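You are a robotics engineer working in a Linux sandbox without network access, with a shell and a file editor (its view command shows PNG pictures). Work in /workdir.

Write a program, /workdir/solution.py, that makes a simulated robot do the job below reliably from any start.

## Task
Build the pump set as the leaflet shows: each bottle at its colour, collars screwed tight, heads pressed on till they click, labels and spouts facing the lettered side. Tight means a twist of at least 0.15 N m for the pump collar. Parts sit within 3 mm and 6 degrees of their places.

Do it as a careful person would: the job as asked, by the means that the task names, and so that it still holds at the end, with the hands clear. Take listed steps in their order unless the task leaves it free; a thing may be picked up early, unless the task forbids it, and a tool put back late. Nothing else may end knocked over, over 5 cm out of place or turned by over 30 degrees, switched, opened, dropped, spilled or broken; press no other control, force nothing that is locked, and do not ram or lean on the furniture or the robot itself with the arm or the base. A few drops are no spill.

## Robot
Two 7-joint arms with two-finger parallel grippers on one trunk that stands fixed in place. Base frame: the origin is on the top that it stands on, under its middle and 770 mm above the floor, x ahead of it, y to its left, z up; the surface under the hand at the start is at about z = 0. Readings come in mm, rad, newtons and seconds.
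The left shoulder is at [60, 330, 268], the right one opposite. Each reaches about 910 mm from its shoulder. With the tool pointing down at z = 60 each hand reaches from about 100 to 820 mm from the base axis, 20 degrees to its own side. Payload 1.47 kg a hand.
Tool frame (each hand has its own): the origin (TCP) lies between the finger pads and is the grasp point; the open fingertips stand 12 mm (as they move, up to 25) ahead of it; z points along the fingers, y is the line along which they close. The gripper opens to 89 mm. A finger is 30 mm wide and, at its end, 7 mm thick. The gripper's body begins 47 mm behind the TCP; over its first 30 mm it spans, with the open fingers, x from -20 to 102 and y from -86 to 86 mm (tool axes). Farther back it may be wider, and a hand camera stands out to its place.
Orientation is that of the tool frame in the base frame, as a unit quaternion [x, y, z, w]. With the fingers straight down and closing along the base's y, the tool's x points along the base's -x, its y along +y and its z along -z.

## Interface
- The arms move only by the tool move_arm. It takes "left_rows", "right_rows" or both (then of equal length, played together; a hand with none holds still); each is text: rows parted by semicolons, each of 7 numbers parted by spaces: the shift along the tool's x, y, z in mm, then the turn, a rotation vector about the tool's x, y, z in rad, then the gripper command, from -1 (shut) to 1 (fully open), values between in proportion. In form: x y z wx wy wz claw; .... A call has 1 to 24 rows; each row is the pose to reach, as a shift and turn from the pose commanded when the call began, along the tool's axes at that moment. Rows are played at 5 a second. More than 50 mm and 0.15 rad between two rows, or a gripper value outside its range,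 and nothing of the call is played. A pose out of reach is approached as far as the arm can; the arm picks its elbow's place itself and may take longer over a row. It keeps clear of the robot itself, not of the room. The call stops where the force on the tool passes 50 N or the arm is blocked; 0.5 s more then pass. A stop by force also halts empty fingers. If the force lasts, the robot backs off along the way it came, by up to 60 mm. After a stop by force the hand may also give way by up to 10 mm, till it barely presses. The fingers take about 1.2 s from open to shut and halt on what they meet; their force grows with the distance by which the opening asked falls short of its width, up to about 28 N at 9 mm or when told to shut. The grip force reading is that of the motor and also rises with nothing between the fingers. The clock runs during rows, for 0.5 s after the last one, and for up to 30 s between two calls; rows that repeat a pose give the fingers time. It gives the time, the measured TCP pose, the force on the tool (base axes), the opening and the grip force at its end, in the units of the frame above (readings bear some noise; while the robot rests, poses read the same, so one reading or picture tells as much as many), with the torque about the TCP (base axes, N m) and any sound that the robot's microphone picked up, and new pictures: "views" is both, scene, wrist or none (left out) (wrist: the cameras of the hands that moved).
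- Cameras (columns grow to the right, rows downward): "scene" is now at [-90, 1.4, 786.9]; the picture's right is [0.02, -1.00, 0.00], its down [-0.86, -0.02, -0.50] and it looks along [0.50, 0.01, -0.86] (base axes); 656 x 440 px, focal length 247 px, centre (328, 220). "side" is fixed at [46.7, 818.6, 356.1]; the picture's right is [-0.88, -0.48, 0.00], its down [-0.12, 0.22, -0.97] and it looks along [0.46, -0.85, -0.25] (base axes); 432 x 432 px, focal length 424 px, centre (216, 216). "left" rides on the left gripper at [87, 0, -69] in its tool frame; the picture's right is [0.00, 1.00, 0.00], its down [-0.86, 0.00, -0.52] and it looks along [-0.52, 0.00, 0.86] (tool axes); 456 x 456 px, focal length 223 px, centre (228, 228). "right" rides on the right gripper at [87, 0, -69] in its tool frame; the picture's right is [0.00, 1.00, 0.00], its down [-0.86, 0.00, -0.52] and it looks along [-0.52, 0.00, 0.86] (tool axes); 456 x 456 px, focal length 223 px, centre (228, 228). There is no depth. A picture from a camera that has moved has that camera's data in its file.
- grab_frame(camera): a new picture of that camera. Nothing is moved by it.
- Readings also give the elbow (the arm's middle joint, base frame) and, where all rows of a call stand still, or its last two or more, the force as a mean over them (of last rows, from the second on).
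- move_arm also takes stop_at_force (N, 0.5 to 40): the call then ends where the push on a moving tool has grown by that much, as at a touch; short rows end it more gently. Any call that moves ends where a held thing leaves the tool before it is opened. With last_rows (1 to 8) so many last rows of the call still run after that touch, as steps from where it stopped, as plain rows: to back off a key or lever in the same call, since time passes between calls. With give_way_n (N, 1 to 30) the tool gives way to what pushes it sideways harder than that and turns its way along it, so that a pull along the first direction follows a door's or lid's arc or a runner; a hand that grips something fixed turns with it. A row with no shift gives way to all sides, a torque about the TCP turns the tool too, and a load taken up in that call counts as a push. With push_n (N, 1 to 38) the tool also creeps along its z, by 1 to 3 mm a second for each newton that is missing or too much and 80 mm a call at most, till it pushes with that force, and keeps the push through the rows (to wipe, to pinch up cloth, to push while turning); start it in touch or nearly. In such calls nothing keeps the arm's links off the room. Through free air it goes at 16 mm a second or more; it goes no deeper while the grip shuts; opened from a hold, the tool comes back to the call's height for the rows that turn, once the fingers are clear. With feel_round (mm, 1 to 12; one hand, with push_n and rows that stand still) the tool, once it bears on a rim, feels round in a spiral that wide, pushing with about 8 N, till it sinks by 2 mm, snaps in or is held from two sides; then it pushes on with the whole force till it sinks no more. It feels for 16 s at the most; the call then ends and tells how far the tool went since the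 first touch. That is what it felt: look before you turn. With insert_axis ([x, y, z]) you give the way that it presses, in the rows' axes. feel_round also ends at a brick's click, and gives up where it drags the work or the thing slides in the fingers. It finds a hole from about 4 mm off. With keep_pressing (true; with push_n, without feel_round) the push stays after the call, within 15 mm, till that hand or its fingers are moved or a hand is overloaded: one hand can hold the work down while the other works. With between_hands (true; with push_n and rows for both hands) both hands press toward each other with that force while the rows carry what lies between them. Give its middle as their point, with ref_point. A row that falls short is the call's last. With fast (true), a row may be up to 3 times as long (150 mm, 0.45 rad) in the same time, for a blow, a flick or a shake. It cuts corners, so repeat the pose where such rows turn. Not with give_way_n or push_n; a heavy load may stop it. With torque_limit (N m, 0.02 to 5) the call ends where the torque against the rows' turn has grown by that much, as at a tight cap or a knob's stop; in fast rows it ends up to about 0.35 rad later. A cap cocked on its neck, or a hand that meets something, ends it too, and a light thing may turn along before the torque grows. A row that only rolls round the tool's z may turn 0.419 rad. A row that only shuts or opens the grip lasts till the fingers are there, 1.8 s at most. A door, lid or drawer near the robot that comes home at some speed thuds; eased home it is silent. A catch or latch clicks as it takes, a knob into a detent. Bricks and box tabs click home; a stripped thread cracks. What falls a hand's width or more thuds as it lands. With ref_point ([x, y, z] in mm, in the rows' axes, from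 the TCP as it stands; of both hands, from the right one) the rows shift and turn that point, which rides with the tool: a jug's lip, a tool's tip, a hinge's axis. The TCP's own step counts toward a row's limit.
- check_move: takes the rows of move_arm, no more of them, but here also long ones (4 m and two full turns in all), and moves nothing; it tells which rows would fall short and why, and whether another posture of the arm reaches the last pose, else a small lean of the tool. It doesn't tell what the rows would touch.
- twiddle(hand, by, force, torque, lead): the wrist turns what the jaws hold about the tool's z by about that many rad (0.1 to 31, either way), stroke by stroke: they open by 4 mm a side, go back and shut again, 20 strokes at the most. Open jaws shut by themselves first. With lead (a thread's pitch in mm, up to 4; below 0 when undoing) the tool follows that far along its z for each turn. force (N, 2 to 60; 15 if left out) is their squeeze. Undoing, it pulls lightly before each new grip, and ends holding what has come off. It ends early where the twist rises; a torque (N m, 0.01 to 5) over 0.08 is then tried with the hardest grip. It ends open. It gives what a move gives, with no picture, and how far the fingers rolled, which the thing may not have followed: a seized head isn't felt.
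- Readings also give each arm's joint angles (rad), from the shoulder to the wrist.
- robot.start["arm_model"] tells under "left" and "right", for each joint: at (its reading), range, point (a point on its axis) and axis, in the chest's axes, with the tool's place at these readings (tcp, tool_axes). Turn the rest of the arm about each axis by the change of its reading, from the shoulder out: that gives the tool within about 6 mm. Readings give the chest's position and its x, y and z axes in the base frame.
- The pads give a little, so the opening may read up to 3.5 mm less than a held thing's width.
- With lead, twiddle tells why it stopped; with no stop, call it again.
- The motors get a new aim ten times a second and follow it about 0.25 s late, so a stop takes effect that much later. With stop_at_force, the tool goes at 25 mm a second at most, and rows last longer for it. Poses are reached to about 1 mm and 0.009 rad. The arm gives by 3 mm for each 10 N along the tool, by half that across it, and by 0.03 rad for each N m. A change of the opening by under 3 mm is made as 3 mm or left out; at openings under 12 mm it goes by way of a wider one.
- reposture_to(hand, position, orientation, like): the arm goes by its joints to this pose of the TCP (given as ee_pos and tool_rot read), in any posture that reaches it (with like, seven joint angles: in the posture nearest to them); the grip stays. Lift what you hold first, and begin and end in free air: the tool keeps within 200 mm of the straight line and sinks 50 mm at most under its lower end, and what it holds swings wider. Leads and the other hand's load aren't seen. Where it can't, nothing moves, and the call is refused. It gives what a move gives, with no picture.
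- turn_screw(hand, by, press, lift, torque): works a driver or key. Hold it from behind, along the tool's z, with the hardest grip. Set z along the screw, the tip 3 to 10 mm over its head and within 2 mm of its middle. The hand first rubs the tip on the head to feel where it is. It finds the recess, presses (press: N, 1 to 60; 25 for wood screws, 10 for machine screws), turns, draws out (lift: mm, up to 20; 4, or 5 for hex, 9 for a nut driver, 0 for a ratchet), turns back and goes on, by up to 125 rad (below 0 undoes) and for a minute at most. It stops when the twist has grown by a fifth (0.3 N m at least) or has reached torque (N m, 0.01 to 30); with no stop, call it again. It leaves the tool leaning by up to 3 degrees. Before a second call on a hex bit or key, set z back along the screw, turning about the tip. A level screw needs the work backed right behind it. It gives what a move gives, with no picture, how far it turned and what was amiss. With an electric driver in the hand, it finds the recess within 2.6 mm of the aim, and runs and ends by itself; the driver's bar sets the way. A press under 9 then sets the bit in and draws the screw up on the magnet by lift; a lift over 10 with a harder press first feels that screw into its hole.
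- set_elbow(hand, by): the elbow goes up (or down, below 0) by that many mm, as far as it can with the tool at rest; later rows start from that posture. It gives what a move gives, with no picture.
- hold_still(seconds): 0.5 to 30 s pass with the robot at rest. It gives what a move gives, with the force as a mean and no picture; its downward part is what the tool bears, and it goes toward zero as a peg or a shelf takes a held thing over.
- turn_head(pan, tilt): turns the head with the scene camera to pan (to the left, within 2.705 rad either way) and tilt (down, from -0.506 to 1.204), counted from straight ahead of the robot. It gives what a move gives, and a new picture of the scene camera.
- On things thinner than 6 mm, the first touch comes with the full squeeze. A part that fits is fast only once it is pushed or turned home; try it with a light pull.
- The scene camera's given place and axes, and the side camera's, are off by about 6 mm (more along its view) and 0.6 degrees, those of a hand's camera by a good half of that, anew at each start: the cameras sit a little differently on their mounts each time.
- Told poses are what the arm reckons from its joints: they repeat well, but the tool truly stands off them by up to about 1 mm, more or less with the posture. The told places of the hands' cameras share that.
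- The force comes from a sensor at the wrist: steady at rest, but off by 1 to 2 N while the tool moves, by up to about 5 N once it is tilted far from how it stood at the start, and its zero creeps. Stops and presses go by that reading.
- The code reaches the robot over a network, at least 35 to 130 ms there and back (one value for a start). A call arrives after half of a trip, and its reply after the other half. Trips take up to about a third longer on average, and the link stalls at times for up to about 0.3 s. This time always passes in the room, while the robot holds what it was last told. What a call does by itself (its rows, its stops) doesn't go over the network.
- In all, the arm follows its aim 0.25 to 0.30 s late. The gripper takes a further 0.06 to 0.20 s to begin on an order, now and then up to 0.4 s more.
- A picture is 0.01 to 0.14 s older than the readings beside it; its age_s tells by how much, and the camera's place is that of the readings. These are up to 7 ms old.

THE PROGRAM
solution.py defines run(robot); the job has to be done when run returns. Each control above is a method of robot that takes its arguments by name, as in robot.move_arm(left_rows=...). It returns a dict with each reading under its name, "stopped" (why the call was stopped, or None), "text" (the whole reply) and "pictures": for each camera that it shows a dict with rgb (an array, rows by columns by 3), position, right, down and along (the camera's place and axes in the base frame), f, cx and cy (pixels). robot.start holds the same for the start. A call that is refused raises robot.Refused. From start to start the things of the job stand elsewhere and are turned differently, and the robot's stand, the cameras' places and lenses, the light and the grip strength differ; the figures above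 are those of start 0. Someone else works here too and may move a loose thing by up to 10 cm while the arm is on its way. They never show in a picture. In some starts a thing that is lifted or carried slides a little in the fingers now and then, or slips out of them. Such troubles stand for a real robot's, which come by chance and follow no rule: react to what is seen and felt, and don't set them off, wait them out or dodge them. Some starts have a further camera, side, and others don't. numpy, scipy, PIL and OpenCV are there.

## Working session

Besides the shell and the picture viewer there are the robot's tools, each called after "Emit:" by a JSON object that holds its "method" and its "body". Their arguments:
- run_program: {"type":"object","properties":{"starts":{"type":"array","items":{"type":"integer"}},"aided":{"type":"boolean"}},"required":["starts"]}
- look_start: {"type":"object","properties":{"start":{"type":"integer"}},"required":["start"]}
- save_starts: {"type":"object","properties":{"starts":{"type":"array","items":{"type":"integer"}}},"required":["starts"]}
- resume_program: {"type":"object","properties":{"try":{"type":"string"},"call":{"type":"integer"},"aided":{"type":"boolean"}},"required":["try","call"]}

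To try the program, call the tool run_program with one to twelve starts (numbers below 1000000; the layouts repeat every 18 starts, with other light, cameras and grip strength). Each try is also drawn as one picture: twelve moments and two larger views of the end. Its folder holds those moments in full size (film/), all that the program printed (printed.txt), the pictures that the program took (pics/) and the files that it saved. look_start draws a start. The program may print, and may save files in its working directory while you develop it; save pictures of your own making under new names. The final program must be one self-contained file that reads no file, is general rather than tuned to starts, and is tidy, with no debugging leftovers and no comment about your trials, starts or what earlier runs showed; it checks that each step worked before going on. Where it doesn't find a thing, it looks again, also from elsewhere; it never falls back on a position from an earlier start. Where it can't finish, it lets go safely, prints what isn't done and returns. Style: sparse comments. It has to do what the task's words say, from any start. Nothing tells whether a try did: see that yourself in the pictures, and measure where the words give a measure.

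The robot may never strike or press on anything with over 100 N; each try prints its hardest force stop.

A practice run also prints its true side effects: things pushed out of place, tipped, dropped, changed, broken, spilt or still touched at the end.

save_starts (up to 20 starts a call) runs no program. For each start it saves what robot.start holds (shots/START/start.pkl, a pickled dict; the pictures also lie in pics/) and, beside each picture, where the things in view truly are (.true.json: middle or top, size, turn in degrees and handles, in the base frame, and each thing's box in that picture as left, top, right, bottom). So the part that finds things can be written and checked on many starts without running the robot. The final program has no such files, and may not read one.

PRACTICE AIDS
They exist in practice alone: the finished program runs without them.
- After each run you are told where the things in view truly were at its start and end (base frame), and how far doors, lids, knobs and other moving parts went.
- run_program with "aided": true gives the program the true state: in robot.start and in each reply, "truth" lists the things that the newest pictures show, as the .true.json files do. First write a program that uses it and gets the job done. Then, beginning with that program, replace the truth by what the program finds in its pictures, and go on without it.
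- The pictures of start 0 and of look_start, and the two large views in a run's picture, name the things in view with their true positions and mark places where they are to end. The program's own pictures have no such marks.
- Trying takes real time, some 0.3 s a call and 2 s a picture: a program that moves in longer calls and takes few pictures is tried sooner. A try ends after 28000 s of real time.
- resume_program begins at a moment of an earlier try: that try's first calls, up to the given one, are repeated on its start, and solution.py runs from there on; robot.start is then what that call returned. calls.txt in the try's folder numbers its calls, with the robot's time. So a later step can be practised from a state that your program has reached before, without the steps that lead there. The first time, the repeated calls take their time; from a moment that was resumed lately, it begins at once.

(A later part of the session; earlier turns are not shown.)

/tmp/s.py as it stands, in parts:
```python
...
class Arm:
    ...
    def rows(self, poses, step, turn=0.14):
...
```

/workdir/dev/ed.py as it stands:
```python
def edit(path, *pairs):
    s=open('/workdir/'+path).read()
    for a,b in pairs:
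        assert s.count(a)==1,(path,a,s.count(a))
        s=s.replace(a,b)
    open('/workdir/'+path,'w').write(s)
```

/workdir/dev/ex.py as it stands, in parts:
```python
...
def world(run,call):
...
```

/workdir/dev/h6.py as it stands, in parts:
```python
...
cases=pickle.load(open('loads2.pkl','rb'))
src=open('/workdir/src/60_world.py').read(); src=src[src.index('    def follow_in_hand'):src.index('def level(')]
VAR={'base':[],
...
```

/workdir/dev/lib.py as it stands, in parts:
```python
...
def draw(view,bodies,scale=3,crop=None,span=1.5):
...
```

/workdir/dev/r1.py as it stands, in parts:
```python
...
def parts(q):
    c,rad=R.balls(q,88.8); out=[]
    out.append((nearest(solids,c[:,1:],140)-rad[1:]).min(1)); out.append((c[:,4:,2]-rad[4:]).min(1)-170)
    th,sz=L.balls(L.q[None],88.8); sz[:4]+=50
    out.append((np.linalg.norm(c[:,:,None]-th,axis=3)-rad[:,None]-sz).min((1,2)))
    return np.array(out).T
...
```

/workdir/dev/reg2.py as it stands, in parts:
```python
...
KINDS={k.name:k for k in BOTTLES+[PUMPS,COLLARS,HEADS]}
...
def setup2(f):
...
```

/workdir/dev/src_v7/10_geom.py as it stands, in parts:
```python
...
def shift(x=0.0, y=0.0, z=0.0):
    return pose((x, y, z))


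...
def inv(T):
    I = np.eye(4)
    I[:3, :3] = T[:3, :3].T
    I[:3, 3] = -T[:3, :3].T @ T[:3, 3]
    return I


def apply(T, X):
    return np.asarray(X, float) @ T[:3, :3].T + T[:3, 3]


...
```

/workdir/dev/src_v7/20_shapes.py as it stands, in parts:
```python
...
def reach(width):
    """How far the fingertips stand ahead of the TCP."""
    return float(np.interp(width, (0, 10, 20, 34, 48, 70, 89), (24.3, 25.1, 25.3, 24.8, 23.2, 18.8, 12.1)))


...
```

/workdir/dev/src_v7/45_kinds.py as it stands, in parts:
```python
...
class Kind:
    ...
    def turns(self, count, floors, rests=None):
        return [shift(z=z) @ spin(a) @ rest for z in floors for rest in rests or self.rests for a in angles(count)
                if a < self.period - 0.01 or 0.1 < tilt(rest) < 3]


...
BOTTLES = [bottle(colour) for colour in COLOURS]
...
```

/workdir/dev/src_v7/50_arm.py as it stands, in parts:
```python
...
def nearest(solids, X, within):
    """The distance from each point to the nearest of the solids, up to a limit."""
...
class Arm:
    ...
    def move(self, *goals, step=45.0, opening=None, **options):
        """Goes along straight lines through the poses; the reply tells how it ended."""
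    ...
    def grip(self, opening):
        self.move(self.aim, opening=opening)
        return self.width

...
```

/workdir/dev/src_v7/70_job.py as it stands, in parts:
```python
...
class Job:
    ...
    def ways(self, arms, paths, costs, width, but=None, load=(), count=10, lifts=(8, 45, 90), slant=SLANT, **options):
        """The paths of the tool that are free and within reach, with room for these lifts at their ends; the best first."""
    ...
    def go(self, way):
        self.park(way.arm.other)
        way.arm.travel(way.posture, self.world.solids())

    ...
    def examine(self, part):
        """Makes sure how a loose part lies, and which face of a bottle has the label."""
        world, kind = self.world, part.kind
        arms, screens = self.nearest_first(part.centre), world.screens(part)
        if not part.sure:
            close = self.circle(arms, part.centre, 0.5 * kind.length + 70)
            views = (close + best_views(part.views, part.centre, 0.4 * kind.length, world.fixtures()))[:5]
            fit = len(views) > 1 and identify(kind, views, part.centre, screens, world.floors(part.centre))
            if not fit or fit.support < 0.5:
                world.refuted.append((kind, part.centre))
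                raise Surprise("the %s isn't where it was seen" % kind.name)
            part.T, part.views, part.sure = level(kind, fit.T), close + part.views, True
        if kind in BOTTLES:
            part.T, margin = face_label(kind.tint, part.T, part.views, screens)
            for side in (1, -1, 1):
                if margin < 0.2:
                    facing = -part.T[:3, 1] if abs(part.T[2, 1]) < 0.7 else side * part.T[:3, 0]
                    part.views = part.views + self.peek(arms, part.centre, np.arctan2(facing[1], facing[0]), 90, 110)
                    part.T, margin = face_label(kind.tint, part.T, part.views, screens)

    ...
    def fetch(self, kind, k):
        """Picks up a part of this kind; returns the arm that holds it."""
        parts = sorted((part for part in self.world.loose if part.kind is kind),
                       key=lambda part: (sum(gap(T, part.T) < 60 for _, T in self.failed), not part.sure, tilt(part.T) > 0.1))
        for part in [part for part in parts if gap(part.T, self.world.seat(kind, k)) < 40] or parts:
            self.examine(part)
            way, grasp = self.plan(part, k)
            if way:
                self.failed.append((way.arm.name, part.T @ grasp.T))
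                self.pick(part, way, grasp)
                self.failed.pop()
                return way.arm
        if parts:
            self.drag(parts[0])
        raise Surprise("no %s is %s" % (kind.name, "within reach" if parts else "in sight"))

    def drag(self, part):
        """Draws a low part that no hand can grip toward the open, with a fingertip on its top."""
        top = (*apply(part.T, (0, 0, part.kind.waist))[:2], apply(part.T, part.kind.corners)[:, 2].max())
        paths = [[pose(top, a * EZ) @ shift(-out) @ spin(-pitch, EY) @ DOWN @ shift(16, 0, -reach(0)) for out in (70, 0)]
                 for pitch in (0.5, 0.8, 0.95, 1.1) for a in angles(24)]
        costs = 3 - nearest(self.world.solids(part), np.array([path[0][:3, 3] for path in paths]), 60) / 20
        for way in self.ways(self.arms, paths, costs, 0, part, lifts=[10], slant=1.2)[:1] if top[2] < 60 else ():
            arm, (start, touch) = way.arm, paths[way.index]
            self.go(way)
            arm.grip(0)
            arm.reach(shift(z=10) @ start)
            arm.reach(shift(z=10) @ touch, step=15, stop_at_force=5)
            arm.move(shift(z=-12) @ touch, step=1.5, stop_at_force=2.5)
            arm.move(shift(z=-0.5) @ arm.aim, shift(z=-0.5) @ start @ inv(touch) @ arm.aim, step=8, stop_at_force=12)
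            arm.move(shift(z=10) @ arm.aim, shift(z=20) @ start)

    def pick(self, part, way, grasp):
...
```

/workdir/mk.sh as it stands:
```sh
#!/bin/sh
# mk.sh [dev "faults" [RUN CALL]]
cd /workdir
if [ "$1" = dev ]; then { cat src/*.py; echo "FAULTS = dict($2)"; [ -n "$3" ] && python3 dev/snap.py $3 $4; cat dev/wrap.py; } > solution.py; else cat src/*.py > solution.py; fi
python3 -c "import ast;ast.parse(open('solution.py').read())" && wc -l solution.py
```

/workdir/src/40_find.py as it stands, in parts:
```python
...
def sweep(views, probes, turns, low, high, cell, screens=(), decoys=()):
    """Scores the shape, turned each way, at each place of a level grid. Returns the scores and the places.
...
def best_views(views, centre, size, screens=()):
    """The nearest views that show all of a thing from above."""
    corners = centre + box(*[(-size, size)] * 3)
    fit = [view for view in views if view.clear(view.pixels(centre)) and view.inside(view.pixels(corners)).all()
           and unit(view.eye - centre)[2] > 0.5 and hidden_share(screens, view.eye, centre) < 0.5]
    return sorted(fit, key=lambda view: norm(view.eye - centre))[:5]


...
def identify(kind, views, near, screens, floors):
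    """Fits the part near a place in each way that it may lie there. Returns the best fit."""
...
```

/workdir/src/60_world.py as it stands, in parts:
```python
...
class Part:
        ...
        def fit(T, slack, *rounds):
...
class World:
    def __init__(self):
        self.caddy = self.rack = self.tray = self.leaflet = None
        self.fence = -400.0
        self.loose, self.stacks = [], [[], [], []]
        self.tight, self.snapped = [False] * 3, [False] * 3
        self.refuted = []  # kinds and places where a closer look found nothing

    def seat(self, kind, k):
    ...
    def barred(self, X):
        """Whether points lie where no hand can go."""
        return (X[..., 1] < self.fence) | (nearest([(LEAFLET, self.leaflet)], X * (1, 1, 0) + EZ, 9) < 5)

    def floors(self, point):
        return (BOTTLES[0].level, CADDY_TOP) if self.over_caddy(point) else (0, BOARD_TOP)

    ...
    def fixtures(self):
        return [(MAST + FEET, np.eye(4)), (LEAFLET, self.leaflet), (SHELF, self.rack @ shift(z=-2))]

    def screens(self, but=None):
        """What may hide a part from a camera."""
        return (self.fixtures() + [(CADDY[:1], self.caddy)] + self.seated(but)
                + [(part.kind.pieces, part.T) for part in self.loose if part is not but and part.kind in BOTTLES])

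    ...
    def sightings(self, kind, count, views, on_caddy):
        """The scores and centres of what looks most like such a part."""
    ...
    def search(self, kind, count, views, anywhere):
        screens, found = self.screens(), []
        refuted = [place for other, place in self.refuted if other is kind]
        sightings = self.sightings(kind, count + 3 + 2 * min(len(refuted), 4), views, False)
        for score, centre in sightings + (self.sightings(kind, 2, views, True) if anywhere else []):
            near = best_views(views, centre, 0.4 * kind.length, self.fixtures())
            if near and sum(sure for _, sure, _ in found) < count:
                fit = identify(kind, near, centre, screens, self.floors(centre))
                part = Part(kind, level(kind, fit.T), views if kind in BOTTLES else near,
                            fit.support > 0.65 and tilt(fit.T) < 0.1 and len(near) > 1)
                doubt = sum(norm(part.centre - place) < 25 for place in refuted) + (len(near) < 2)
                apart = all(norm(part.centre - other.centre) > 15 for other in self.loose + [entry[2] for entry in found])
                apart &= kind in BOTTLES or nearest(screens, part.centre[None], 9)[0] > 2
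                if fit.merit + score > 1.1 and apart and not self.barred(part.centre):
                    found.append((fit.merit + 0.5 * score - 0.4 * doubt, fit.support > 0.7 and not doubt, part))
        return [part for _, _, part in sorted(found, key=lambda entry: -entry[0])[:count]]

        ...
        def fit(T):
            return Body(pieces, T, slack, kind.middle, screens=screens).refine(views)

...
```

```bash
cd /workdir/dev; cat > sv3.py <<'EOF'
from reg2 import *
w,views,loose,held=setup2('sv/%s.pkl'%sys.argv[1]); kind=KINDS[sys.argv[2]]; w.loose=[]; sc=w.screens()
print([(k.name,c) for k,c,t in loose if k is kind]); rows=[]
for s,c2 in w.sightings(kind,8,views,False):
    nv=best_views(views,c2,0.4*kind.length,w.fixtures())
    if not nv: print('no views',s,c2); continue
    f=identify(kind,nv,c2,sc,w.floors(c2)); print('   %.2f'%s,c2.round(),'sup %.2f merit %.2f n %d'%(f.support,f.merit,len(nv)),apply(f.T,kind.middle).round(1), nearest(sc,apply(f.T,[kind.middle]),30))
    rows.append(draw(nv[0],[f],3,100))
for k,c,t in loose:
    if k is kind:
        nv=best_views(views,c,0.4*kind.length,w.fixtures())
        scores,places=sweep(views,kind.probes,kind.turns(12,[4]),c[:2]-12,c[:2]+12,3,sc); print('true',c,'score %.2f'%scores.max(),len(nv))
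        if nv: f=identify(kind,nv,c,sc,w.floors(c)); print('   sup %.2f merit %.2f'%(f.support,f.merit),apply(f.T,kind.middle).round(1)); rows.append(draw(nv[0],[f],3,100))
cv2.imwrite('/tmp/ex.png',np.vstack([np.hstack(rows[i:i+4]+[rows[0]*0]*(4-len(rows[i:i+4]))) for i in range(0,len(rows),4)])[...,::-1])
EOF
export OMP_NUM_THREADS=1 OPENBLAS_NUM_THREADS=1; python3 sv3.py 048_start234_0549 collar; python3 sv3.py 048_start234_0604 collar; python3 sv3.py 036_start106_0419 collar
```

```text
[('collar', array([ 289., -230.,   25.]))]
   0.52 [ 260. -110.   14.] sup 0.47 merit 0.75 n 5 [ 254.7 -116.5   18.8] [30.]
   0.44 [ 278. -350.   21.] sup 0.36 merit 0.48 n 4 [ 272.9 -359.    19.7] [30.]
   0.42 [335.  -8.  21.] sup 0.62 merit 1.08 n 5 [331.9  11.7  17. ] [-10.29231611]
   0.42 [650. 418.  21.] sup 0.64 merit 1.19 n 2 [639.3 387.8  19.6] [4.07931717]
   0.38 [ 299. -215.   21.] sup 0.58 merit 1.12 n 4 [ 289.6 -230.    25.4] [30.]
   0.37 [470. 130.  21.] sup 0.91 merit 1.37 n 5 [444.2 126.3  14. ] [-13.69544699]
   0.37 [569. 214.  21.] sup 0.49 merit 0.96 n 4 [591.9 221.1  18.9] [3.45832116]
   0.36 [ 287. -242.   21.] sup 0.58 merit 1.12 n 4 [ 289.5 -230.3   25. ] [30.]
true [ 289. -230.   25.] score 0.36 4
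   sup 0.60 merit 1.13 [ 289.5 -230.7   24.4]
[('collar', array([ 289., -230.,   25.]))]
   0.55 [308. -23.  21.] sup 0.71 merit 1.14 n 5 [299.2  -1.6  25.1] [-13.76625225]
   0.54 [ 260. -110.   14.] sup 0.49 merit 0.78 n 5 [ 256.7 -111.7   10.1] [30.]
   0.50 [650. 418.  21.] sup 0.60 merit 1.10 n 2 [646.  403.4  21.5] [2.8897321]
   0.49 [353.   1.  21.] sup 0.65 merit 1.07 n 5 [326.6  15.1  23.7] [-16.05149763]
   0.38 [ 287. -242.   21.] sup 0.53 merit 1.08 n 4 [ 288.7 -230.4   25.7] [30.]
   0.38 [ 299. -212.   21.] sup 0.51 merit 1.08 n 5 [ 287.5 -230.5   26.3] [30.]
   0.37 [383.  16.  21.] sup 0.58 merit 0.99 n 5 [361.3  24.8  22. ] [-8.64422879]
   0.34 [518.  28.  21.] sup 0.53 merit 1.10 n 5 [538.7  18.6  12.3] [-3.55777575]
true [ 289. -230.   25.] score 0.38 4
   sup 0.53 merit 1.08 [ 288.7 -230.4   25.7]
[('collar', array([ 477., -189.,   18.])), ('collar', array([ 428., -238.,   16.]))]
   1.07 [ 428. -242.   14.] sup 0.76 merit 1.16 n 5 [ 427.9 -238.3   13.5] [30.]
   0.53 [566. 220.  21.] sup 0.43 merit 0.84 n 4 [580.1 229.6  23.4] [6.91282417]
   0.52 [293. -35.  14.] sup 0.49 merit 0.78 n 5 [295.5 -39.7  24.2] [30.]
   0.45 [566. 151.  21.] sup 0.23 merit 0.72 n 5 [579.2 159.6  25.2] [12.89476002]
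   0.44 [566. 190.  21.] sup 0.49 merit 0.99 n 5 [583.3 176.1  21.1] [6.42497875]
   0.44 [569.  85.  21.] sup 0.22 merit 0.72 n 5 [584.2  68.5  24.1] [13.66426831]
   0.44 [ 311. -233.   21.] sup 0.45 merit 0.68 n 5 [ 321.2 -215.8   23.9] [30.]
   0.43 [578.  10.  21.] sup 0.44 merit 0.99 n 5 [587.1  13.9  19.2] [12.45989058]
true [ 477. -189.   18.] score 0.33 2
   sup 0.75 merit 1.14 [ 478.4 -189.8   17.1]
true [ 428. -238.   16.] score 1.08 5
   sup 0.76 merit 1.16 [ 427.9 -238.3   13.5]
```

```bash
cd /workdir/dev; grep -n "def nearest" -A22 ../src/50_arm.py; python3 - <<'EOF'
from ed import edit
edit('src/60_world.py',
('''        sightings = self.sightings(kind, count + 3 + 2 * min(len(refuted), 4), views, False)
        for score, centre in sightings + (self.sightings(kind, 2, views, True) if anywhere else []):
''','''        sightings = self.sightings(kind, count + 7 + min(len(refuted), 6), views, False)
        sightings += self.sightings(kind, 2, views, True) if anywhere else []
        for score, centre in sorted(sightings, key=lambda sighting: -sighting[0]):
'''),
('''                apart &= kind in BOTTLES or nearest(screens, part.centre[None], 9)[0] > 2
                if fit.merit + score > 1.1 and apart and not self.barred(part.centre):
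''','''                if fit.merit + score > 1.1 and apart and self.possible(kind, part.centre, screens):
'''),
('''    def floors(self, point):
''','''    def possible(self, kind, centre, screens):
        """Whether a part can be there at all, and not inside something else."""
        return not self.barred(centre) and (kind in BOTTLES or nearest(screens, centre, 9) > 3)

    def floors(self, point):
'''),
('''        self.refuted = []  # kinds and places where a closer look found nothing
''','''        self.refuted = []  # kinds and places where a closer look found nothing to take
'''))
edit('src/70_job.py',
('''        if parts:
            self.drag(parts[0])
''','''        if parts:
            self.world.refuted.append((kind, parts[0].centre))
            self.drag(parts[0])
'''))
EOF
export OMP_NUM_THREADS=1 OPENBLAS_NUM_THREADS=1; (python3 reg2.py 0 > r2b0.txt 2>&1 &  python3 reg2.py 1 > r2b1.txt 2>&1; wait); sort r2b0.txt r2b1.txt > r2_after.txt; grep "MISS\|GHOST\|Err" r2_after.txt
```

```text
73:def nearest(solids, X, within):
74-    """The distance from each point to the nearest of the solids, up to a limit."""
75-    flat = X.reshape(-1, 3)
76-    room, (x, y, z) = np.full(len(flat), float(within)), np.ascontiguousarray(flat.T)
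77-    for pieces, T in solids:
78-        for piece in pieces:
79-            if piece.facing is None:
80-                corners = apply(T, piece.points)
81-                low, high = corners.min(0) - within, corners.max(0) + within
82-                near = np.flatnonzero((z < high[2]) & (y > low[1]) & (y < high[1]) & (x > low[0]) & (x < high[0]))
83-                room[near] = np.minimum(room[near], piece.distance(apply(inv(T), flat[near])))
84-    return room.reshape(X.shape[:-1])
85-
86-
87-def upright(at, yaw):
88-    """The tool pointing down, with its camera toward yaw."""
89-    return pose(at, yaw * EZ) @ DOWN
90-
91-
92-def above(T, load=()):
93-    """The pose raised till wrist, hand and load are higher than all that stands on the table."""
94-    X = np.vstack([lathe((22, 26), (90, -50), (65, -270), n=12), box((106,), (-16, 16), (-64, -100)), *load])
95-    return shift(z=max(CRUISE - apply(T, X)[:, 2].min(), 0)) @ T
Still running in the background as job /tmp/bash_jobs.1000/7737d1a0b5e7 (pid 6601).
```

```bash
cd /workdir/dev; grep "MISS\|GHOST\|Err" r2_after.txt | cut -c1-220; awk '{s+=$3; if ($3+0>m) m=$3+0} END{print s/NR, m}' r2_before.txt r2_after.txt;  awk '{s+=$3} END{print s/NR}' r2_after.txt
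```

```text
024_start57_0169 10 12s MISS teal bottle [236, 206, 60] t15
024_start60_0183 10 11s MISS purple bottle [200, -60, 56] t0
024_start68_0250 10 13s MISS teal bottle [440, -89, 56] t0
031_start69_0058 6 39s MISS orange bottle [526, 85, 24] t90; MISS pump [404, 230, 10] t83; MISS collar [187, -474, 10] t180; GHOST collar [401, 244, 20]
031_start69_0096 6 52s MISS orange bottle [526, 85, 24] t90; MISS pump [404, 230, 10] t83; MISS collar [187, -474, 10] t180; MISS head [339, -203, 19] t0; GHOST collar [407, 245, 19]; GHOST head [677, 97, 16]
032_start60_0608 4 1s MISS orange bottle [334, -59, 96] t0; MISS pump [334, -59, 121] t0; MISS collar [334, -59, 148] t0; MISS head [382, -50, 30] t74
032_start60_0646 4 1s MISS orange bottle [334, -59, 96] t0; MISS pump [334, -59, 121] t0; MISS collar [334, -59, 148] t0; MISS head [382, -50, 30] t74
035_start99_0076 12 42s MISS teal bottle [230, 474, 56] t0
035_start99_0116 12 19s MISS teal bottle [230, 474, 56] t0
036_start101_0077 12 21s MISS teal bottle [387, 340, 64] t0
036_start106_0419 5 69s MISS collar [477, -189, 18] t0; MISS head [298, -46, 19] t0; GHOST collar [296, -40, 24]
036_start97_0076 12 19s MISS teal bottle [448, 466, 24] t90
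17.1576 69
19.2283
```

```bash
cd /workdir/dev; export OMP_NUM_THREADS=1 OPENBLAS_NUM_THREADS=1; python3 - <<'EOF'
from reg2 import *
for n in '024_start57_0169 024_start60_0183 024_start68_0250 035_start99_0076 035_start99_0116 036_start101_0077 036_start97_0076'.split():
    w,views,loose,held=setup2('sv/%s.pkl'%n); print(n,[[k.name for k in s] for s in w.stacks],[p.kind.name for p in held],[(k.name,c.tolist()) for k,c,t in loose if k in BOTTLES])
EOF
grep -A14 "^survey" ../runs/035_start99/log.txt | grep "survey\|bottle" | head -20;  grep -A14 "^survey" ../runs/036_start97/log.txt | grep "survey\|bottle" | head
```

```text
024_start57_0169 [['teal bottle'], ['purple bottle'], ['orange bottle']] [] [('teal bottle', [236.0, 206.0, 60.0])]
024_start60_0183 [['teal bottle'], ['purple bottle'], ['orange bottle']] [] [('purple bottle', [200.0, -60.0, 56.0])]
024_start68_0250 [['teal bottle'], ['purple bottle'], ['orange bottle']] [] [('teal bottle', [440.0, -89.0, 56.0])]
035_start99_0076 [['teal bottle'], [], []] ['teal bottle'] [('teal bottle', [230.0, 474.0, 56.0]), ('purple bottle', [490.0, 273.0, 64.0]), ('orange bottle', [173.0, 156.0, 24.0])]
035_start99_0116 [['teal bottle'], [], []] [] [('teal bottle', [230.0, 474.0, 56.0]), ('purple bottle', [490.0, 273.0, 64.0]), ('orange bottle', [173.0, 156.0, 24.0])]
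036_start101_0077 [['teal bottle'], [], []] [] [('teal bottle', [387.0, 340.0, 64.0]), ('purple bottle', [487.0, 293.0, 64.0]), ('orange bottle', [273.0, 276.0, 64.0])]
036_start97_0076 [['teal bottle'], [], []] [] [('teal bottle', [448.0, 466.0, 24.0]), ('purple bottle', [516.0, 415.0, 24.0]), ('orange bottle', [188.0, 361.0, 64.0])]
survey: caddy [329.3 -22.4  -0.3] yaw -139.7 tilt 0.1 rack [ 367.5 -304.4   -0.7] yaw -89.4 tilt 0.0 
     teal bottle [362.1 249.9   6.2] yaw 41.6 tilt 0.0 True
     purple bottle [490.4 274.8  10. ] yaw 57.9 tilt 0.0 True
     orange bottle [225.2 174.8  24.1] yaw -70.2 tilt 90.8 False
 examined teal bottle [362.1 249.9   6.2] yaw 41.6 tilt 0.0
 plan teal bottle ('left', np.float64(0.6), 'to put it in its place', 'lean 0', array([ 0.26, -0.57, -0.  ,  2.38, -0.  ,  1.33, -2.16]))
survey: caddy [328.9 -22.7  -0.4] yaw -139.8 tilt 0.0 rack [ 367.7 -304.4   -0.6] yaw -89.3 tilt 0.0 
     purple bottle [490.5 274.1   7.7] yaw 57.5 tilt 0.0 True
     orange bottle [224.8 174.3  22.7] yaw -71.2 tilt 90.4 False
!! Surprise ('no teal bottle is in sight',) fetch<install
  #109 [190.7] l move grip<survey p[199.8, 475.1, 369.8] w88.8 F[0, 0, 0]  
  #110 [191.6] r move travel<park<go<peek<survey p[384.9, 24.7, 226.4] w88.8 F[0, 0, 0]  
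survey: caddy [329.3 -22.7  -0.5] yaw -139.7 tilt 0.0 rack [ 367.8 -304.7   -1. ] yaw -89.3 tilt 0.0 
     teal bottle [225.4 476.2  -4.9] yaw 23.4 tilt 0.0 False
     purple bottle [490.8 274.4  10.2] yaw 57.5 tilt 0.0 True
     orange bottle [224.8 175.1  22.3] yaw -69.8 tilt 90.4 False
survey: caddy [329.4 -22.7  -0.4] yaw -139.9 tilt 0.0 rack [ 367.6 -304.5   -0.9] yaw -89.3 tilt 0.0 
     orange bottle [182.  258.9  23.3] yaw -71.5 tilt 90.5 False
survey: caddy [329.2 -22.6  -0.3] yaw -139.7 tilt 0.0 rack [ 367.7 -304.4   -0.6] yaw -89.3 tilt 0.1 
     orange bottle [ 522.6 -139.8   23.1] yaw -144.6 tilt 89.3 False
survey: caddy [341.3 118.4   0.3] yaw -12.5 tilt 0.1 rack [ 306.  -205.5   -0.2] yaw -85.7 tilt 0.1 tray [319.2 342.8   0.2] yaw 97.1 tilt 0.0 
     teal bottle [314.3 376.8   7.6] yaw 24.5 tilt 0.0 True
     purple bottle [468.  387.9  25. ] yaw 119.5 tilt 90.3 False
     orange bottle [188.5 360.4   7.6] yaw 162.1 tilt 0.0 True
 examined teal bottle [314.3 376.8   7.6] yaw 24.5 tilt 0.0
 plan teal bottle ('left', np.float64(1.3), 'to put it in its place', 'lean 14', array([-0.24, -0.5 ,  0.  ,  2.3 ,  0.05,  1.59,  0.19]))
survey: caddy [341.3 118.6  -0. ] yaw -12.5 tilt 0.0 rack [ 306.  -205.7    0.1] yaw -85.7 tilt 0.1 tray [319.9 341.5  -0.8] yaw 97.4 tilt 0.0 
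     teal bottle [403.5 432.6  25.2] yaw 127.1 tilt 91.1 False
     purple bottle [467.7 388.   26.6] yaw 119.5 tilt 91.3 False
     orange bottle [188.  360.5   7.6] yaw 71.8 tilt 0.0 True
```

```bash
cd /workdir/dev; python3 - <<'EOF'
from ed import edit
edit('src/70_job.py',
('''        if parts:
            self.world.refuted.append((kind, parts[0].centre))
            self.drag(parts[0])
''','''        if parts and not self.drag(parts[0]):
            self.world.refuted.append((kind, parts[0].centre))
'''),
('''        """Draws a low part that no hand can grip toward the open, with a fingertip on its top."""
''','''        """Draws a low part that no hand can grip toward the open, with a fingertip on its top; tells whether it could."""
'''),
('''        for way in self.ways(self.arms, paths, costs, 0, part, lifts=[10], slant=1.2)[:1] if top[2] < 60 else ():
            arm, (start, touch) = way.arm, paths[way.index]
            self.go(way)
            arm.grip(0)
            arm.reach(shift(z=10) @ start)
            arm.reach(shift(z=10) @ touch, step=15, stop_at_force=5)
            arm.move(shift(z=-12) @ touch, step=1.5, stop_at_force=2.5)
            arm.move(shift(z=-0.5) @ arm.aim, shift(z=-0.5) @ start @ inv(touch) @ arm.aim, step=8, stop_at_force=12)
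            arm.move(shift(z=10) @ arm.aim, shift(z=20) @ start)
''','''        ways = self.ways(self.arms, paths, costs, 0, part, lifts=[10], slant=1.2) if top[2] < 60 else []
        if not ways:
            return False
        arm, (start, touch) = ways[0].arm, paths[ways[0].index]
        self.go(ways[0])
        arm.grip(0)
        arm.reach(shift(z=10) @ start)
        arm.reach(shift(z=10) @ touch, step=15, stop_at_force=5)
        arm.move(shift(z=-12) @ touch, step=1.5, stop_at_force=2.5)
        arm.move(shift(z=-0.5) @ arm.aim, shift(z=-0.5) @ start @ inv(touch) @ arm.aim, step=8, stop_at_force=12)
        arm.move(shift(z=10) @ arm.aim, shift(z=20) @ start)
        return True
'''),
('''            if not fit or fit.support < 0.5:
                world.refuted''','''            if not fit or fit.support < 0.5 or not world.possible(kind, apply(fit.T, kind.middle), screens):
                world.refuted'''))
EOF
cd ..; sed -n 335,345p runs/048_start234/calls.txt | cut -c1-150; ./mk.sh dev "" 048_start234 341
```

```text
335 569.3 s grab_frame
336 570.3 s move_arm
337 572.1 s move_arm
338 573.5 s move_arm
339 574.7 s move_arm
340 576.2 s move_arm
341 577.7 s reposture_to
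342 579.7 s move_arm
343 581.0 s reposture_to
344 583.1 s reposture_to
345 584.7 s reposture_to
2124 solution.py
```

Emit:
{"method": "resume_program", "body": {"try": "048_start234", "call": 341}}

```text
start 234: the program ran to its end; ended at 1080 s after 318 calls; force stops 0; side effects: none; picture: runs/049_start234/film.png
truly, at the start (base frame, mm): pump caddy middle [366.0, 63.0, 20.0], turned 28.0 degrees; teal pump bottle middle [343.0, 367.0, 64.0], turned 156.0 degrees; dip tube pump middle [455.0, -138.0, 81.0], turned -90.0 degrees; purple pump bottle middle [402.0, 281.0, 64.0], turned -161.0 degrees; dip tube pump middle [455.0, -200.0, 81.0], turned -90.0 degrees; orange pump bottle middle [219.0, 232.0, 24.0], turned 175.0 degrees; dip tube pump middle [455.0, -262.0, 81.0], turned -90.0 degrees; pump collar middle [335.0, -89.0, 16.0], turned 161.0 degrees; pump head middle [268.0, -100.0, 19.0], turned 149.0 degrees; pump collar middle [378.0, -225.0, 18.0], turned -25.0 degrees; pump head middle [281.0, -200.0, 19.0], turned -90.0 degrees; pump collar middle [378.0, -313.0, 16.0], turned -7.0 degrees; pump head middle [264.0, -353.0, 11.0], turned 56.0 degrees; pump parts rack middle [365.0, -200.0, 56.0], turned -90.0 degrees; hair roller middle [350.0, -554.0, 133.0], turned 180.0 degrees; hair roller middle [300.0, -554.0, 133.0], turned 180.0 degrees
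truly, at the end (base frame, mm): pump caddy middle [366.0, 63.0, 20.0], turned 28.0 degrees; teal pump bottle middle [300.0, 29.0, 68.0], turned 27.0 degrees; dip tube pump middle [301.0, 29.0, 93.0], turned -45.0 degrees; purple pump bottle middle [366.0, 63.0, 68.0], turned 28.0 degrees; dip tube pump middle [366.0, 63.0, 93.0], turned -60.0 degrees; orange pump bottle middle [433.0, 97.0, 68.0], turned 28.0 degrees; dip tube pump middle [433.0, 97.0, 93.0], turned -61.0 degrees; pump collar middle [300.0, 29.0, 120.0], turned 168.0 degrees; pump head middle [307.0, 17.0, 160.0], turned 27.0 degrees; pump collar middle [366.0, 63.0, 120.0], turned -94.0 degrees; pump head middle [439.0, 85.0, 160.0], turned 28.0 degrees; pump collar middle [433.0, 97.0, 120.0], turned 130.0 degrees; pump head middle [373.0, 51.0, 161.0], turned 28.0 degrees; sand satin eyeshadow palette lid middle [265.0, -634.0, 205.0], turned to -0.0 degrees (shut 0.0, open 115.0); sand satin eyeshadow palette middle [265.0, -634.0, 197.0], turned -90.0 degrees; hair roller middle [250.0, -554.0, 133.0], turned 180.0 degrees
truly, parts that move: sand satin eyeshadow palette lid turns from 0 (shut) to 115 (open) degrees: -0 at the start, -0 to -0 on the way, -0 at the end; white drawer unit top drawer slides from 0 (shut) to 250 (open) mm: -0 at the start, -0 to -0 on the way, -0 at the end
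[583] the right arm met something on its way
[882] the head lies awkwardly
The pump set is built.
```

```bash
cd /workdir; head -12 runs/049_start234/log.txt | cut -c1-260; grep -v "shot\|repo\|(sup\|peek\|OFF" runs/049_start234/log.txt | sed -n 10,60p | cut -c1-200; sed -n 96,364p src/50_arm.py
```

```text
== call 0 t 577 cpu 2 install ['collar', 2]
  #1 [578.1] l move grip<survey p[200.0, 474.9, 369.6] w88.9 F[0.2, 0.0, -0.1]  
  #2 [580.1] r repo swing<swing<travel<park<go<peek<su p[448.4, -329.6, 364.2] w32.7 F[0.8, 0.6, 0.5]  
  #3 [581.6] r repo swing<swing<travel<park<go<peek<su p[292.2, -464.1, 384.8] w0.0 F[-2.2, -3.2, 4.9]  heard: thud | stopped (right hand): the held thing left the tool; the commanded pose is now the measured one
  #4 [583.2] r repo swing<swing<travel<park<go<peek<su p[449.6, -328.9, 363.9] w0.0 F[0.8, -0.1, 0.4]  
!! Setback ('the right arm met something on its way',) swing<swing<travel<park<go<peek<survey
  #5 [585.1] r repo swing<travel<park<go<peek<survey p[200.1, -475.4, 370.2] w0.0 F[0.3, 0.2, 0.4]  
  #6 [587.7] l repo swing<travel<go<peek<survey p[270.7, 225.7, 329.8] w88.9 F[-0.2, 0.2, -0.1]  
  #7 [588.5] l move peek<survey p[270.9, 226.1, 330.0] w88.9 F[0.1, 0.3, 0.1]  
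  #8 shot 0 left peek<survey
  #9 [591.6] l repo swing<travel<go<peek<survey p[440.8, 376.6, 329.8] w88.9 F[0.1, 0.0, -0.1]  
  #10 [592.5] l move peek<survey p[440.6, 376.3, 329.7] w88.9 F[-0.1, 0.1, 0.1]  
     head [ 260.2 -114.     7.1] yaw 150.1 tilt 0.0 True
 examined collar [ 319.3 -218.9   28.4] yaw -26.8 tilt 178.6
 plan collar ('right', np.float64(4.8), 'to pass it to the other hand', 'lean 1', array([ 0.39, -0.64,  0.  ,  2.6 ,  0.01,  1.2 , -1.5 ]))
  #55 [691.7] r move rise<travel<go<pick<fetch<install p[318.9, -219.3, 225.6] w88.9 F[0.8, 0.1, 0.3]  
 track collar [ 319.4 -218.8   28.4] yaw -26.9 tilt 178.6 (no truth)
  #58 [694.5] r move reach<pick<fetch<install p[320.9, -218.7, 92.1] w43.7 F[1.0, 0.5, 0.6]  
 track collar [ 319.3 -218.8   28.4] yaw -27.0 tilt 178.8 (no truth)
  #60 [695.6] r move take<pick<fetch<install p[320.3, -218.8, 75.3] w43.7 F[0.2, 0.0, 0.3]  
  #61 [697.4] r move take<pick<fetch<install p[319.7, -218.8, 47.5] w43.7 F[0.7, 0.2, 0.1] {'stop_at_force': 6} 
  #62 [698.8] r move grip<take<pick<fetch<install p[319.8, -219.0, 47.3] w33.1 F[0.5, 0.3, 0.3]  
  #63 [700.0] r move lift<pick<fetch<install p[319.9, -218.6, 67.1] w33.1 F[0.4, 0.2, 0.1]  
  #64 [702.0] r move rise<travel<go<hand_over<install p[319.8, -218.9, 239.5] w33.1 F[0.4, 0.0, 0.4]  
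    first 0.41 best 0.78 n 164 of 99
 load collar slid [ 0.1 -0.2  0.6] [ 0.   0.1 -0. ] [329.6  -0.8 319.8] yaw -179.9 tilt 89.9 (no truth)
  #69 [710.1] l move grip<hand_over<install p[200.3, 474.9, 370.0] w45.2 F[0.2, 0.3, 0.1]  
  #72 [714.3] l move reach<hand_over<install p[329.2, 98.4, 319.9] w45.2 F[-0.1, -0.4, 0.4]  
  #73 [716.0] l move hand_over<install p[329.5, 56.4, 320.0] w45.2 F[-0.4, -0.3, 0.3]  
  #74 [717.7] l move hand_over<install p[329.3, 28.0, 320.2] w45.2 F[-0.3, -0.4, 0.4] {'stop_at_force': 5} 
  #75 [719.1] l move grip<hand_over<install p[329.7, 28.6, 319.8] w33.1 F[1.6, -0.1, 0.4]  
  #76 [720.1] r move grip<let_go<hand_over<install p[330.0, -20.0, 319.9] w44.5 F[-0.1, 0.2, 0.0]  
  #77 [721.7] r move let_go<hand_over<install p[329.3, -65.5, 319.8] w44.5 F[0.3, 0.2, -0.3]  
  #78 [722.5] r move hand_over<install p[329.1, -95.3, 319.5] w44.5 F[0.0, -0.2, 0.1]  
    first 0.99 best 0.99 n 167 of 2
 load collar slid [-0.1 -0.   1.4] [1. 1. 0.] [431.1  96.5 200.7] yaw 147.4 tilt 1.4 (no truth)
 caddy [365.9  63.2   0.3] yaw 27.5 tilt 0.0 (no truth)
 on_seat pump 2 sup 0.87 n 47 off [-0.2 -0.8 -0. ] [431.7  96.5 124.2] yaw 27.5 tilt 0.0 (no truth)
  #84 [731.8] l move reach<insert<install p[431.7, 95.9, 197.7] w33.1 F[0.3, 0.2, 0.2] {'stop_at_force': 8} 
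    first 0.87 best 0.98 n 167 of 3
 load collar slid [-0.1 -0.   1.4] [1. 1. 0.] [431.6  96.5 169.8] yaw 147.5 tilt 0.2 (no truth)
 caddy [365.9  63.1   0.2] yaw 27.5 tilt 0.0 (no truth)
 on_seat pump 2 sup 0.89 n 38 off [-0.2 -0.8 -0. ] [431.7  96.4 124.2] yaw 27.6 tilt 0.0 (no truth)
  #86 [732.9] l move reach<insert<install p[431.4, 96.2, 196.7] w33.1 F[0.0, 0.3, 0.1] {'stop_at_force': 8} 
  #87 [735.8] l move lower<insert<install p[431.9, 95.8, 152.3] w33.1 F[-0.2, 0.4, 0.8] {'stop_at_force': 4} stopped in row 12 (left hand): the force on the tool changed by as much as was asked; the c
  #88 [736.8] l move lower<insert<install p[432.5, 96.1, 153.9] w33.1 F[0.2, 0.0, 0.1]  
  #89 [738.0] l move lower<insert<install p[432.6, 96.3, 152.3] w33.1 F[0.3, 0.1, 0.4] {'stop_at_force': 3} stopped in row 3 (left hand): the force on the tool changed by as much as was asked; the com
  #90 [739.1] l move lower<insert<install p[431.1, 95.4, 154.2] w33.1 F[0.3, 0.2, -0.1]  
  #91 [740.5] l move lower<insert<install p[430.9, 95.0, 152.2] w33.1 F[-0.3, 0.3, 0.7] {'stop_at_force': 3} stopped in row 4 (left hand): the force on the tool changed by as much as was asked; the co
  #92 [741.5] l move lower<insert<install p[432.0, 96.8, 154.2] w33.1 F[0.2, 0.2, 0.2]  
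  #93 [743.0] l move lower<insert<install p[432.0, 97.1, 148.9] w33.1 F[0.1, -0.2, 0.2] {'stop_at_force': 3} 
  #94 [744.2] l move lower<insert<install p[432.4, 96.4, 144.4] w33.1 F[0.0, 0.2, 0.5] {'stop_at_force': 4} stopped in row 2 (left hand): the force on the tool changed by as much as was asked; the com
  #95 [745.4] l move grip<let_go<insert<install p[432.4, 96.4, 144.4] w45.2 F[0.1, 0.1, 0.0]  
  #96 [747.0] l move let_go<insert<install p[432.0, 95.8, 189.3] w45.2 F[0.2, 0.1, -0.1]  
 caddy [365.8  63.3   0.2] yaw 27.5 tilt 0.0 (no truth)
 on_seat collar 2 sup 0.89 n 122 off [ 0.5 -0.4  0. ] [432.1  97.3 116.2] yaw 27.1 tilt 0.0 (no truth)
== call 97 t 747 cpu 41 tighten [2]
  #98 [748.4] l move rise<travel<go<regrip<tighten p[431.9, 95.9, 227.4] w45.2 F[0.4, 0.3, 0.4]  
 caddy [365.4  63.    0.2] yaw 27.5 tilt 0.0 (no truth)
  #101 [752.2] l move reach<regrip<tighten p[431.2, 97.1, 190.8] w45.2 F[0.3, 0.6, 0.0]  
 caddy [365.5  62.9   0.3] yaw 27.5 tilt 0.0 (no truth)
 on_seat collar 2 sup 0.88 n 121 off [ 0.7 -0.4  0.3] [431.9  97.  116.5] yaw 27.1 tilt 0.0 (no truth)
  #103 [753.3] l move take<regrip<tighten p[432.1, 97.2, 174.2] w45.2 F[0.2, 0.3, 0.2]  


class Arm:
    def __init__(self, robot, name, state):
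        self.robot, self.name, self.state = robot, name, state
        self.chain = Chain(state["arm_model"][name], np.array(state["chest position"], float))
        self.side = 1 if name == "left" else -1
        self.mount = Mount(CAMERA)
        self.opening, self.load, self.other, self.clicks = OPEN, None, None, 0
        self.aim = self.T  # the commanded pose, which rows count from
        self.home = upright((200, 475 * self.side, 370), 0)
        seeds = np.array([(self.side * self.chain.axes[0, 2] * 0.85, -0.3, 0, 2.2, 0, 1.2, j7) for j7 in (-2, 0, 2)])
        q, miss = self.chain.solve(seeds, np.array([self.home] * 3), 45, tidy=0.5)
        self.rest = q[np.argmin(miss + np.abs(q[:, 6]))]

    @property
    def T(self):
        return pose(self.state[self.name + "_ee_pos"], Rotation.from_quat(self.state[self.name + "_tool_rot"]).as_rotvec())

    @property
    def q(self):
        return np.array(self.state[self.name + "_joint angles"], float)

    @property
    def width(self):
        return float(self.state[self.name + "_grip_width"])

    @property
    def push(self):
        return float(self.state[self.name + "_wrist_force"][2])

    @property
    def aside(self):
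        return gap(self.T, self.home) < 20

    @property
    def carried(self):
        return () if self.load is None else apply(self.load.T, self.load.kind.corners)

    def call(self, control, goal=None, **arguments):
        reply = getattr(self.robot, control)(**arguments)
        self.state.update(reply)
        self.clicks += bool(re.search("heard.*(snap|click)", reply["text"]))
        short = goal is None or reply["stopped"] or "out of reach" in reply["text"] or gap(goal, self.T) > 15
        self.aim = self.T if short else goal
        if self.load and self.width < 4:
            name, self.load = self.load.kind.name, None
            raise Surprise("the %s slipped from the fingers" % name)
        return reply

    def look(self):
        picture = self.robot.grab_frame(camera=self.name)["pictures"][self.name]
        carrier = frame(picture["position"], picture["along"], picture["right"]) @ inv(CAMERA)
        carrier[:3, 3] = self.T[:3, 3]
        view = View(picture, self.mount, carrier, self.width)
        if self.load:
            view.cover(self.load.kind.pieces, carrier @ self.load.T, 4)
        return view

    def balls(self, q, width, load=()):
        """Spheres that enclose the arm (the first 11), the hand and what it holds."""
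        points, _, T = self.chain.forward(q)
        chain = [(0, 3, t, r) for t, r in ((0.3, 72), (0.55, 70), (0.8, 70), (1, 80))]
        chain += [(3, 4, t, r) for t, r in ((0.22, 70), (0.42, 58), (0.62, 52), (0.82, 55), (1, 62))]
        chain += [(4, 6, 0.5, 56), (4, 6, 1, 46)]
        arm = np.stack([points[:, a] * (1 - t) + points[:, b] * t for a, b, t, _ in chain], 1)
        y, knee = width / 2 + 5, np.interp(width, (0, 89), (44, 72))
        hand = [(88, 0, -82, 25), (55, 0, -112, 14), (-42, 0, -100, 28)]
        for s in (-1, 1):
            hand += [(0, 18 * s, -120, 42), (0, 20 * s, -72, 36), (0, knee * s, -55, 20),
                     (0, y * s, reach(width) - 14, 18), (0, (y + 6) * s, reach(width) - 40, 20)]
        hand = np.array(hand + [(*point, 5) for point in load], float)
        centres = np.concatenate([arm, hand[:, :3] @ T[:, :3, :3].transpose(0, 2, 1) + T[:, None, :3, 3]], 1)
        return centres, np.array([c[3] for c in chain] + list(hand[:, 3]), float)

    def room(self, q, solids, width, beside, load=(), aloft=False):
        """The room in each posture to the things, the feet and the other arm; aloft, the hand's room counts too."""
        centres, radii = self.balls(q, width, load)
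        count = len(radii) if aloft else 11
        room = (nearest(solids, centres[:, 1:count], 140) - radii[1:count]).min(1)
        if aloft:
            room = np.minimum(room, (centres[:, 4:, 2] - radii[4:]).min(1) - CRUISE + 30)
        for arm, first, margin in ((self, 7, 0), (self.other, 0, 78)):
            offset = centres[:, first:] - arm.chain.points[0]
            offset[..., 2] = np.maximum(offset[..., 2], 0)
            bulge = np.interp(centres[:, first:, 2], (130, 220), (48, 62)) + margin
            room = np.minimum(room, (np.linalg.norm(offset, axis=2) - bulge - radii[first:]).min(1))
        theirs, sizes = self.other.balls(beside[None], self.other.width)
        sizes[:4] += 50
        apart = np.linalg.norm(centres[:, :count, None] - theirs, axis=3) - radii[:count, None] - sizes
        return np.minimum(room, apart.min((1, 2)))

    def postures(self, paths, solids, width, load=(), roll=(0, 0), beside=None):
        """For each path of tool poses: the cost of the best posture that can follow it, and that posture above its start.

        roll is how far the tool must be free to turn about its z at the path's end; beside is the
        other arm's posture, if it isn't to be put aside.
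        """
        if beside is None:
            beside = self.other.q if self.other.aside else self.other.rest
        paths = np.array([[above(path[0], load), *path] for path in paths])
        chain, shoulder = self.chain, self.chain.points[0]
        seeds = np.array([(0, -0.3, 0, 2.2, j5, j6, j7) for j7 in (-2, 0, 2)
                          for j5, j6 in ((0, 1.2), (1.4, 1), (-1.4, 1), (2.6, -1), (-2.6, -1))], float)
        goals = np.repeat(paths[:, -1], len(seeds), 0)
        q = np.tile(seeds, (len(paths), 1))
        way = goals[:, :3, 3] - 200 * goals[:, :3, 2] - shoulder
        q[:, 0] = np.arctan2(way[:, 1], way[:, 0]) * chain.axes[0, 2]
        q, miss = chain.solve(q, goals, 45, tidy=0.5)
        alive = np.flatnonzero(miss < 1)
        costs, starts = np.full(len(goals), np.inf), q.copy()
        if len(alive):
            q = q[alive]
            _, axes, T = chain.forward(q)
            sense = (axes[:, 6] * T[:, :3, 2]).sum(1)
            margin = np.min([chain.margin(q + np.outer(sense * r, np.eye(7)[6])) for r in roll], 0)
            room, worst, bend = self.room(q, solids, width, beside), np.zeros(len(q)), q[:, 3]
            for k in range(paths.shape[1] - 1, 0, -1):
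                for part in (0.34, 0.67, 1):
                    goal = np.array([blend(path[k], path[k - 1], part) for path in paths])[alive // len(seeds)]
                    q, miss = chain.solve(q, goal, 5)
                    margin, worst, bend = np.minimum(margin, chain.margin(q)), np.maximum(worst, miss), np.minimum(bend, q[:, 3])
                room = np.minimum(room, self.room(q, solids, width, beside, load, aloft=k == 1))
            elbow = chain.forward(q)[0][:, 3, 2]
            cost = (0.12 * np.abs(q - self.q).max(1) + 5 * np.maximum(0.4 - margin, 0) + np.maximum(25 - room, 0) / 15
                    + np.maximum(540 - elbow, 0) / 100 + 1.0 * (np.abs(q[:, 4]) > 2) + 0.2 * np.abs(q[:, 2])
                    + 4 * np.maximum(1.3 - bend, 0))
            costs[alive] = np.where((worst < 1.5) & (margin > 0.1) & (room > 2) & (bend > 0.75), cost, np.inf)
            starts[alive] = q
        best = costs.reshape(len(paths), -1).argmin(1) + len(seeds) * np.arange(len(paths))
        return costs[best], starts[best]

    def route(self, goal, solids):
        """The legs, from posture to posture, of a way to the goal that stays high over the table."""
        start, chain = self.q, self.chain
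        room = functools.partial(self.room, solids=solids, width=self.width, beside=self.other.q, load=self.carried, aloft=True)
        ends = room(np.array([start, goal]))

        def lack(stops):
            q = np.vstack([np.linspace(a, b, int(np.abs(a - b).max() / 0.05) + 2) for a, b in zip(stops, stops[1:])])
            need = np.minimum(ends[0] + 40 * np.abs(q - start).max(1), ends[1] + 40 * np.abs(q - goal).max(1))
            return (np.minimum(need - 3, 20) - room(q)).max()

        def raised(q, level):
            T = chain.forward(q[None])[2][0]
            return chain.solve(q[None], (shift(z=max(level - T[2, 3], 0)) @ T)[None], 12)[0][0]

        def routes():
            random = np.random.default_rng(0)
            middle = (start + goal) / 2
            yield [start, goal]
            for level in (280, 340, 400):
                yield [start, raised(middle, level), goal]
                yield [start, raised(start, level), raised(middle, level), raised(goal, level), goal]
            for _ in range(200):
                level = random.uniform(250, 420)
                aside = np.clip(middle + random.normal(0, random.uniform(0.2, 0.9), 7), chain.low + 0.35, chain.high - 0.35)
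                aside[1] = max(aside[1], -1.0)
                yield [start, raised(start, level), raised(aside, level), raised(goal, level), goal]

        least, best = np.inf, None
        for tried, stops in enumerate(routes()):
            least, best = min((least, best), (lack(stops), stops), key=lambda pair: pair[0])
            if least <= (0 if tried < 6 else 8):
                break
        if least > 18:
            raise Setback("no free way for the %s arm" % self.name)
        for k in range(len(best) - 2, 0, -1):
            if lack(best[:k] + best[k + 1:]) <= max(least, 0):
                del best[k]
        return zip(best, best[1:])

    def rise(self):
        high = above(self.T, self.carried)
        if gap(high, self.T) > 5:
            self.move(high)

    def travel(self, goal, solids):
        """Rises, then swings to a posture."""
        for _ in range(3):
            self.rise()
            if np.abs(goal - self.q).max() < 0.01 or all(self.swing(*leg) for leg in self.route(goal, solids)):
                return
        raise Setback("the %s arm can't go its way" % self.name)

    def repose(self, goal):
        T = self.chain.forward(goal[None])[2][0]
        return self.call("reposture_to", T, hand=self.name, position=T[:3, 3].tolist(), like=goal.tolist(),
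                         orientation=Rotation.from_matrix(T[:3, :3]).as_quat().tolist())["stopped"]

    def swing(self, start, goal):
        """Goes by the joints from one posture to another, and tells whether it got there.

        A swing that is wide, bows too far or is refused is made in halves, and a small rest by rows.
        """
        way = self.chain.forward(np.linspace(start, goal, 15))[2]
        at = way[:, :3, 3]
        bow = np.linalg.norm(at - np.linspace(at[0], at[-1], 15), axis=1).max()
        if np.abs(goal - start)[:6].max() < 1.3 and bow < 170 and at[:, 2].min() > min(at[0, 2], at[-1, 2]) - 40:
            with contextlib.suppress(self.robot.Refused):
                if self.repose(goal) and gap(self.T, way[-1]) > 10:
                    with contextlib.suppress(self.robot.Refused):
                        self.repose(start)
                    raise Setback("the %s arm met something on its way" % self.name)
                return self.stray(goal) < 80
        if np.abs(goal - start).max() > 0.4:
            middle = (start + goal) / 2
            return self.swing(start, middle) and self.swing(middle, goal)
        self.move(way[-1])
        return gap(self.T, way[-1]) < 10 and self.stray(goal) < 160

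    def stray(self, posture):
        """How far the joints are from where that posture has them, in mm."""
        here, there = self.chain.forward(np.array([self.q, posture]))[0]
        return np.linalg.norm(here - there, axis=1).max()

    def play(self, rows, goal=None, **options):
        claw = np.clip(self.opening / 44.5 - 1, -1, 1) if self.opening < OPEN else 1
        text = ";".join(" ".join("%.4f" % v for v in (*row, claw)) for row in rows)
        return self.call("move_arm", goal, **{self.name + "_rows": text}, **options)

    def move(self, *goals, step=45.0, opening=None, **options):
        """Goes along straight lines through the poses; the reply tells how it ended."""
        if opening is not None:
            self.opening = opening
        poses = [self.aim]
        for goal in goals:
            last = poses[-1]
            n = max(1, int(np.ceil(max(gap(last, goal) / step, norm(rotvec(inv(last) @ goal)) / 0.14))))
            poses += [blend(last, goal, (i + 1) / n) for i in range(n)]
        for first in range(1, len(poses), 24):
            some = poses[first:first + 24]
            rows = [inv(poses[first - 1]) @ T for T in some]
            reply = self.play([(*row[:3, 3], *rotvec(row)) for row in rows], some[-1], **options)
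            if reply["stopped"]:
                break
        return reply

    def reach(self, goal, **options):
        self.move(goal, **options)
        if gap(self.T, goal) > 4:
            raise Surprise("the %s hand doesn't get where it should" % self.name)

    def grip(self, opening):
        self.move(self.aim, opening=opening)
        return self.width

    def press(self, depth, force=25, wiggle=0.0):
        """Presses down in short strokes, to one past a click or to that depth or force; returns how far it sank.

        The arm bends aside under load, so each stroke also leads it back.
        """
        start, clicks, idle, home = self.T, self.clicks, self.push, False
        for stroke in range(18):
            x, y, sunk = (start - self.T)[:3, 3]
            if home or sunk > depth or self.push - idle > force:
                break
            home, turn = self.clicks > clicks, wiggle * (1, -1, -1, 1)[stroke % 4]
            self.move(pose(self.aim[:3, 3] + (0.7 * x, 0.7 * y, -2), turn * EZ) @ pose(-self.aim[:3, 3]) @ self.aim)
        self.move(pose(self.T[:3, 3] - start[:3, 3]) @ start)
        return sunk

    def roll(self, sense, step, **options):
        """Turns the tool about its z as far as the wrist allows; returns why it was stopped, if it was."""
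        _, axes, T = self.chain.forward(self.q[None])
        onward = sense * np.dot(axes[0, 6], T[0, :3, 2]) > 0
        free = self.chain.high[6] - self.q[6] if onward else self.q[6] - self.chain.low[6]
        rows = [(0, 0, 0, 0, 0, sense * step * (i + 1)) for i in range(min(int((free - 0.3) / step), 22))]
        return self.play(rows, **options)["stopped"] if rows else None
```

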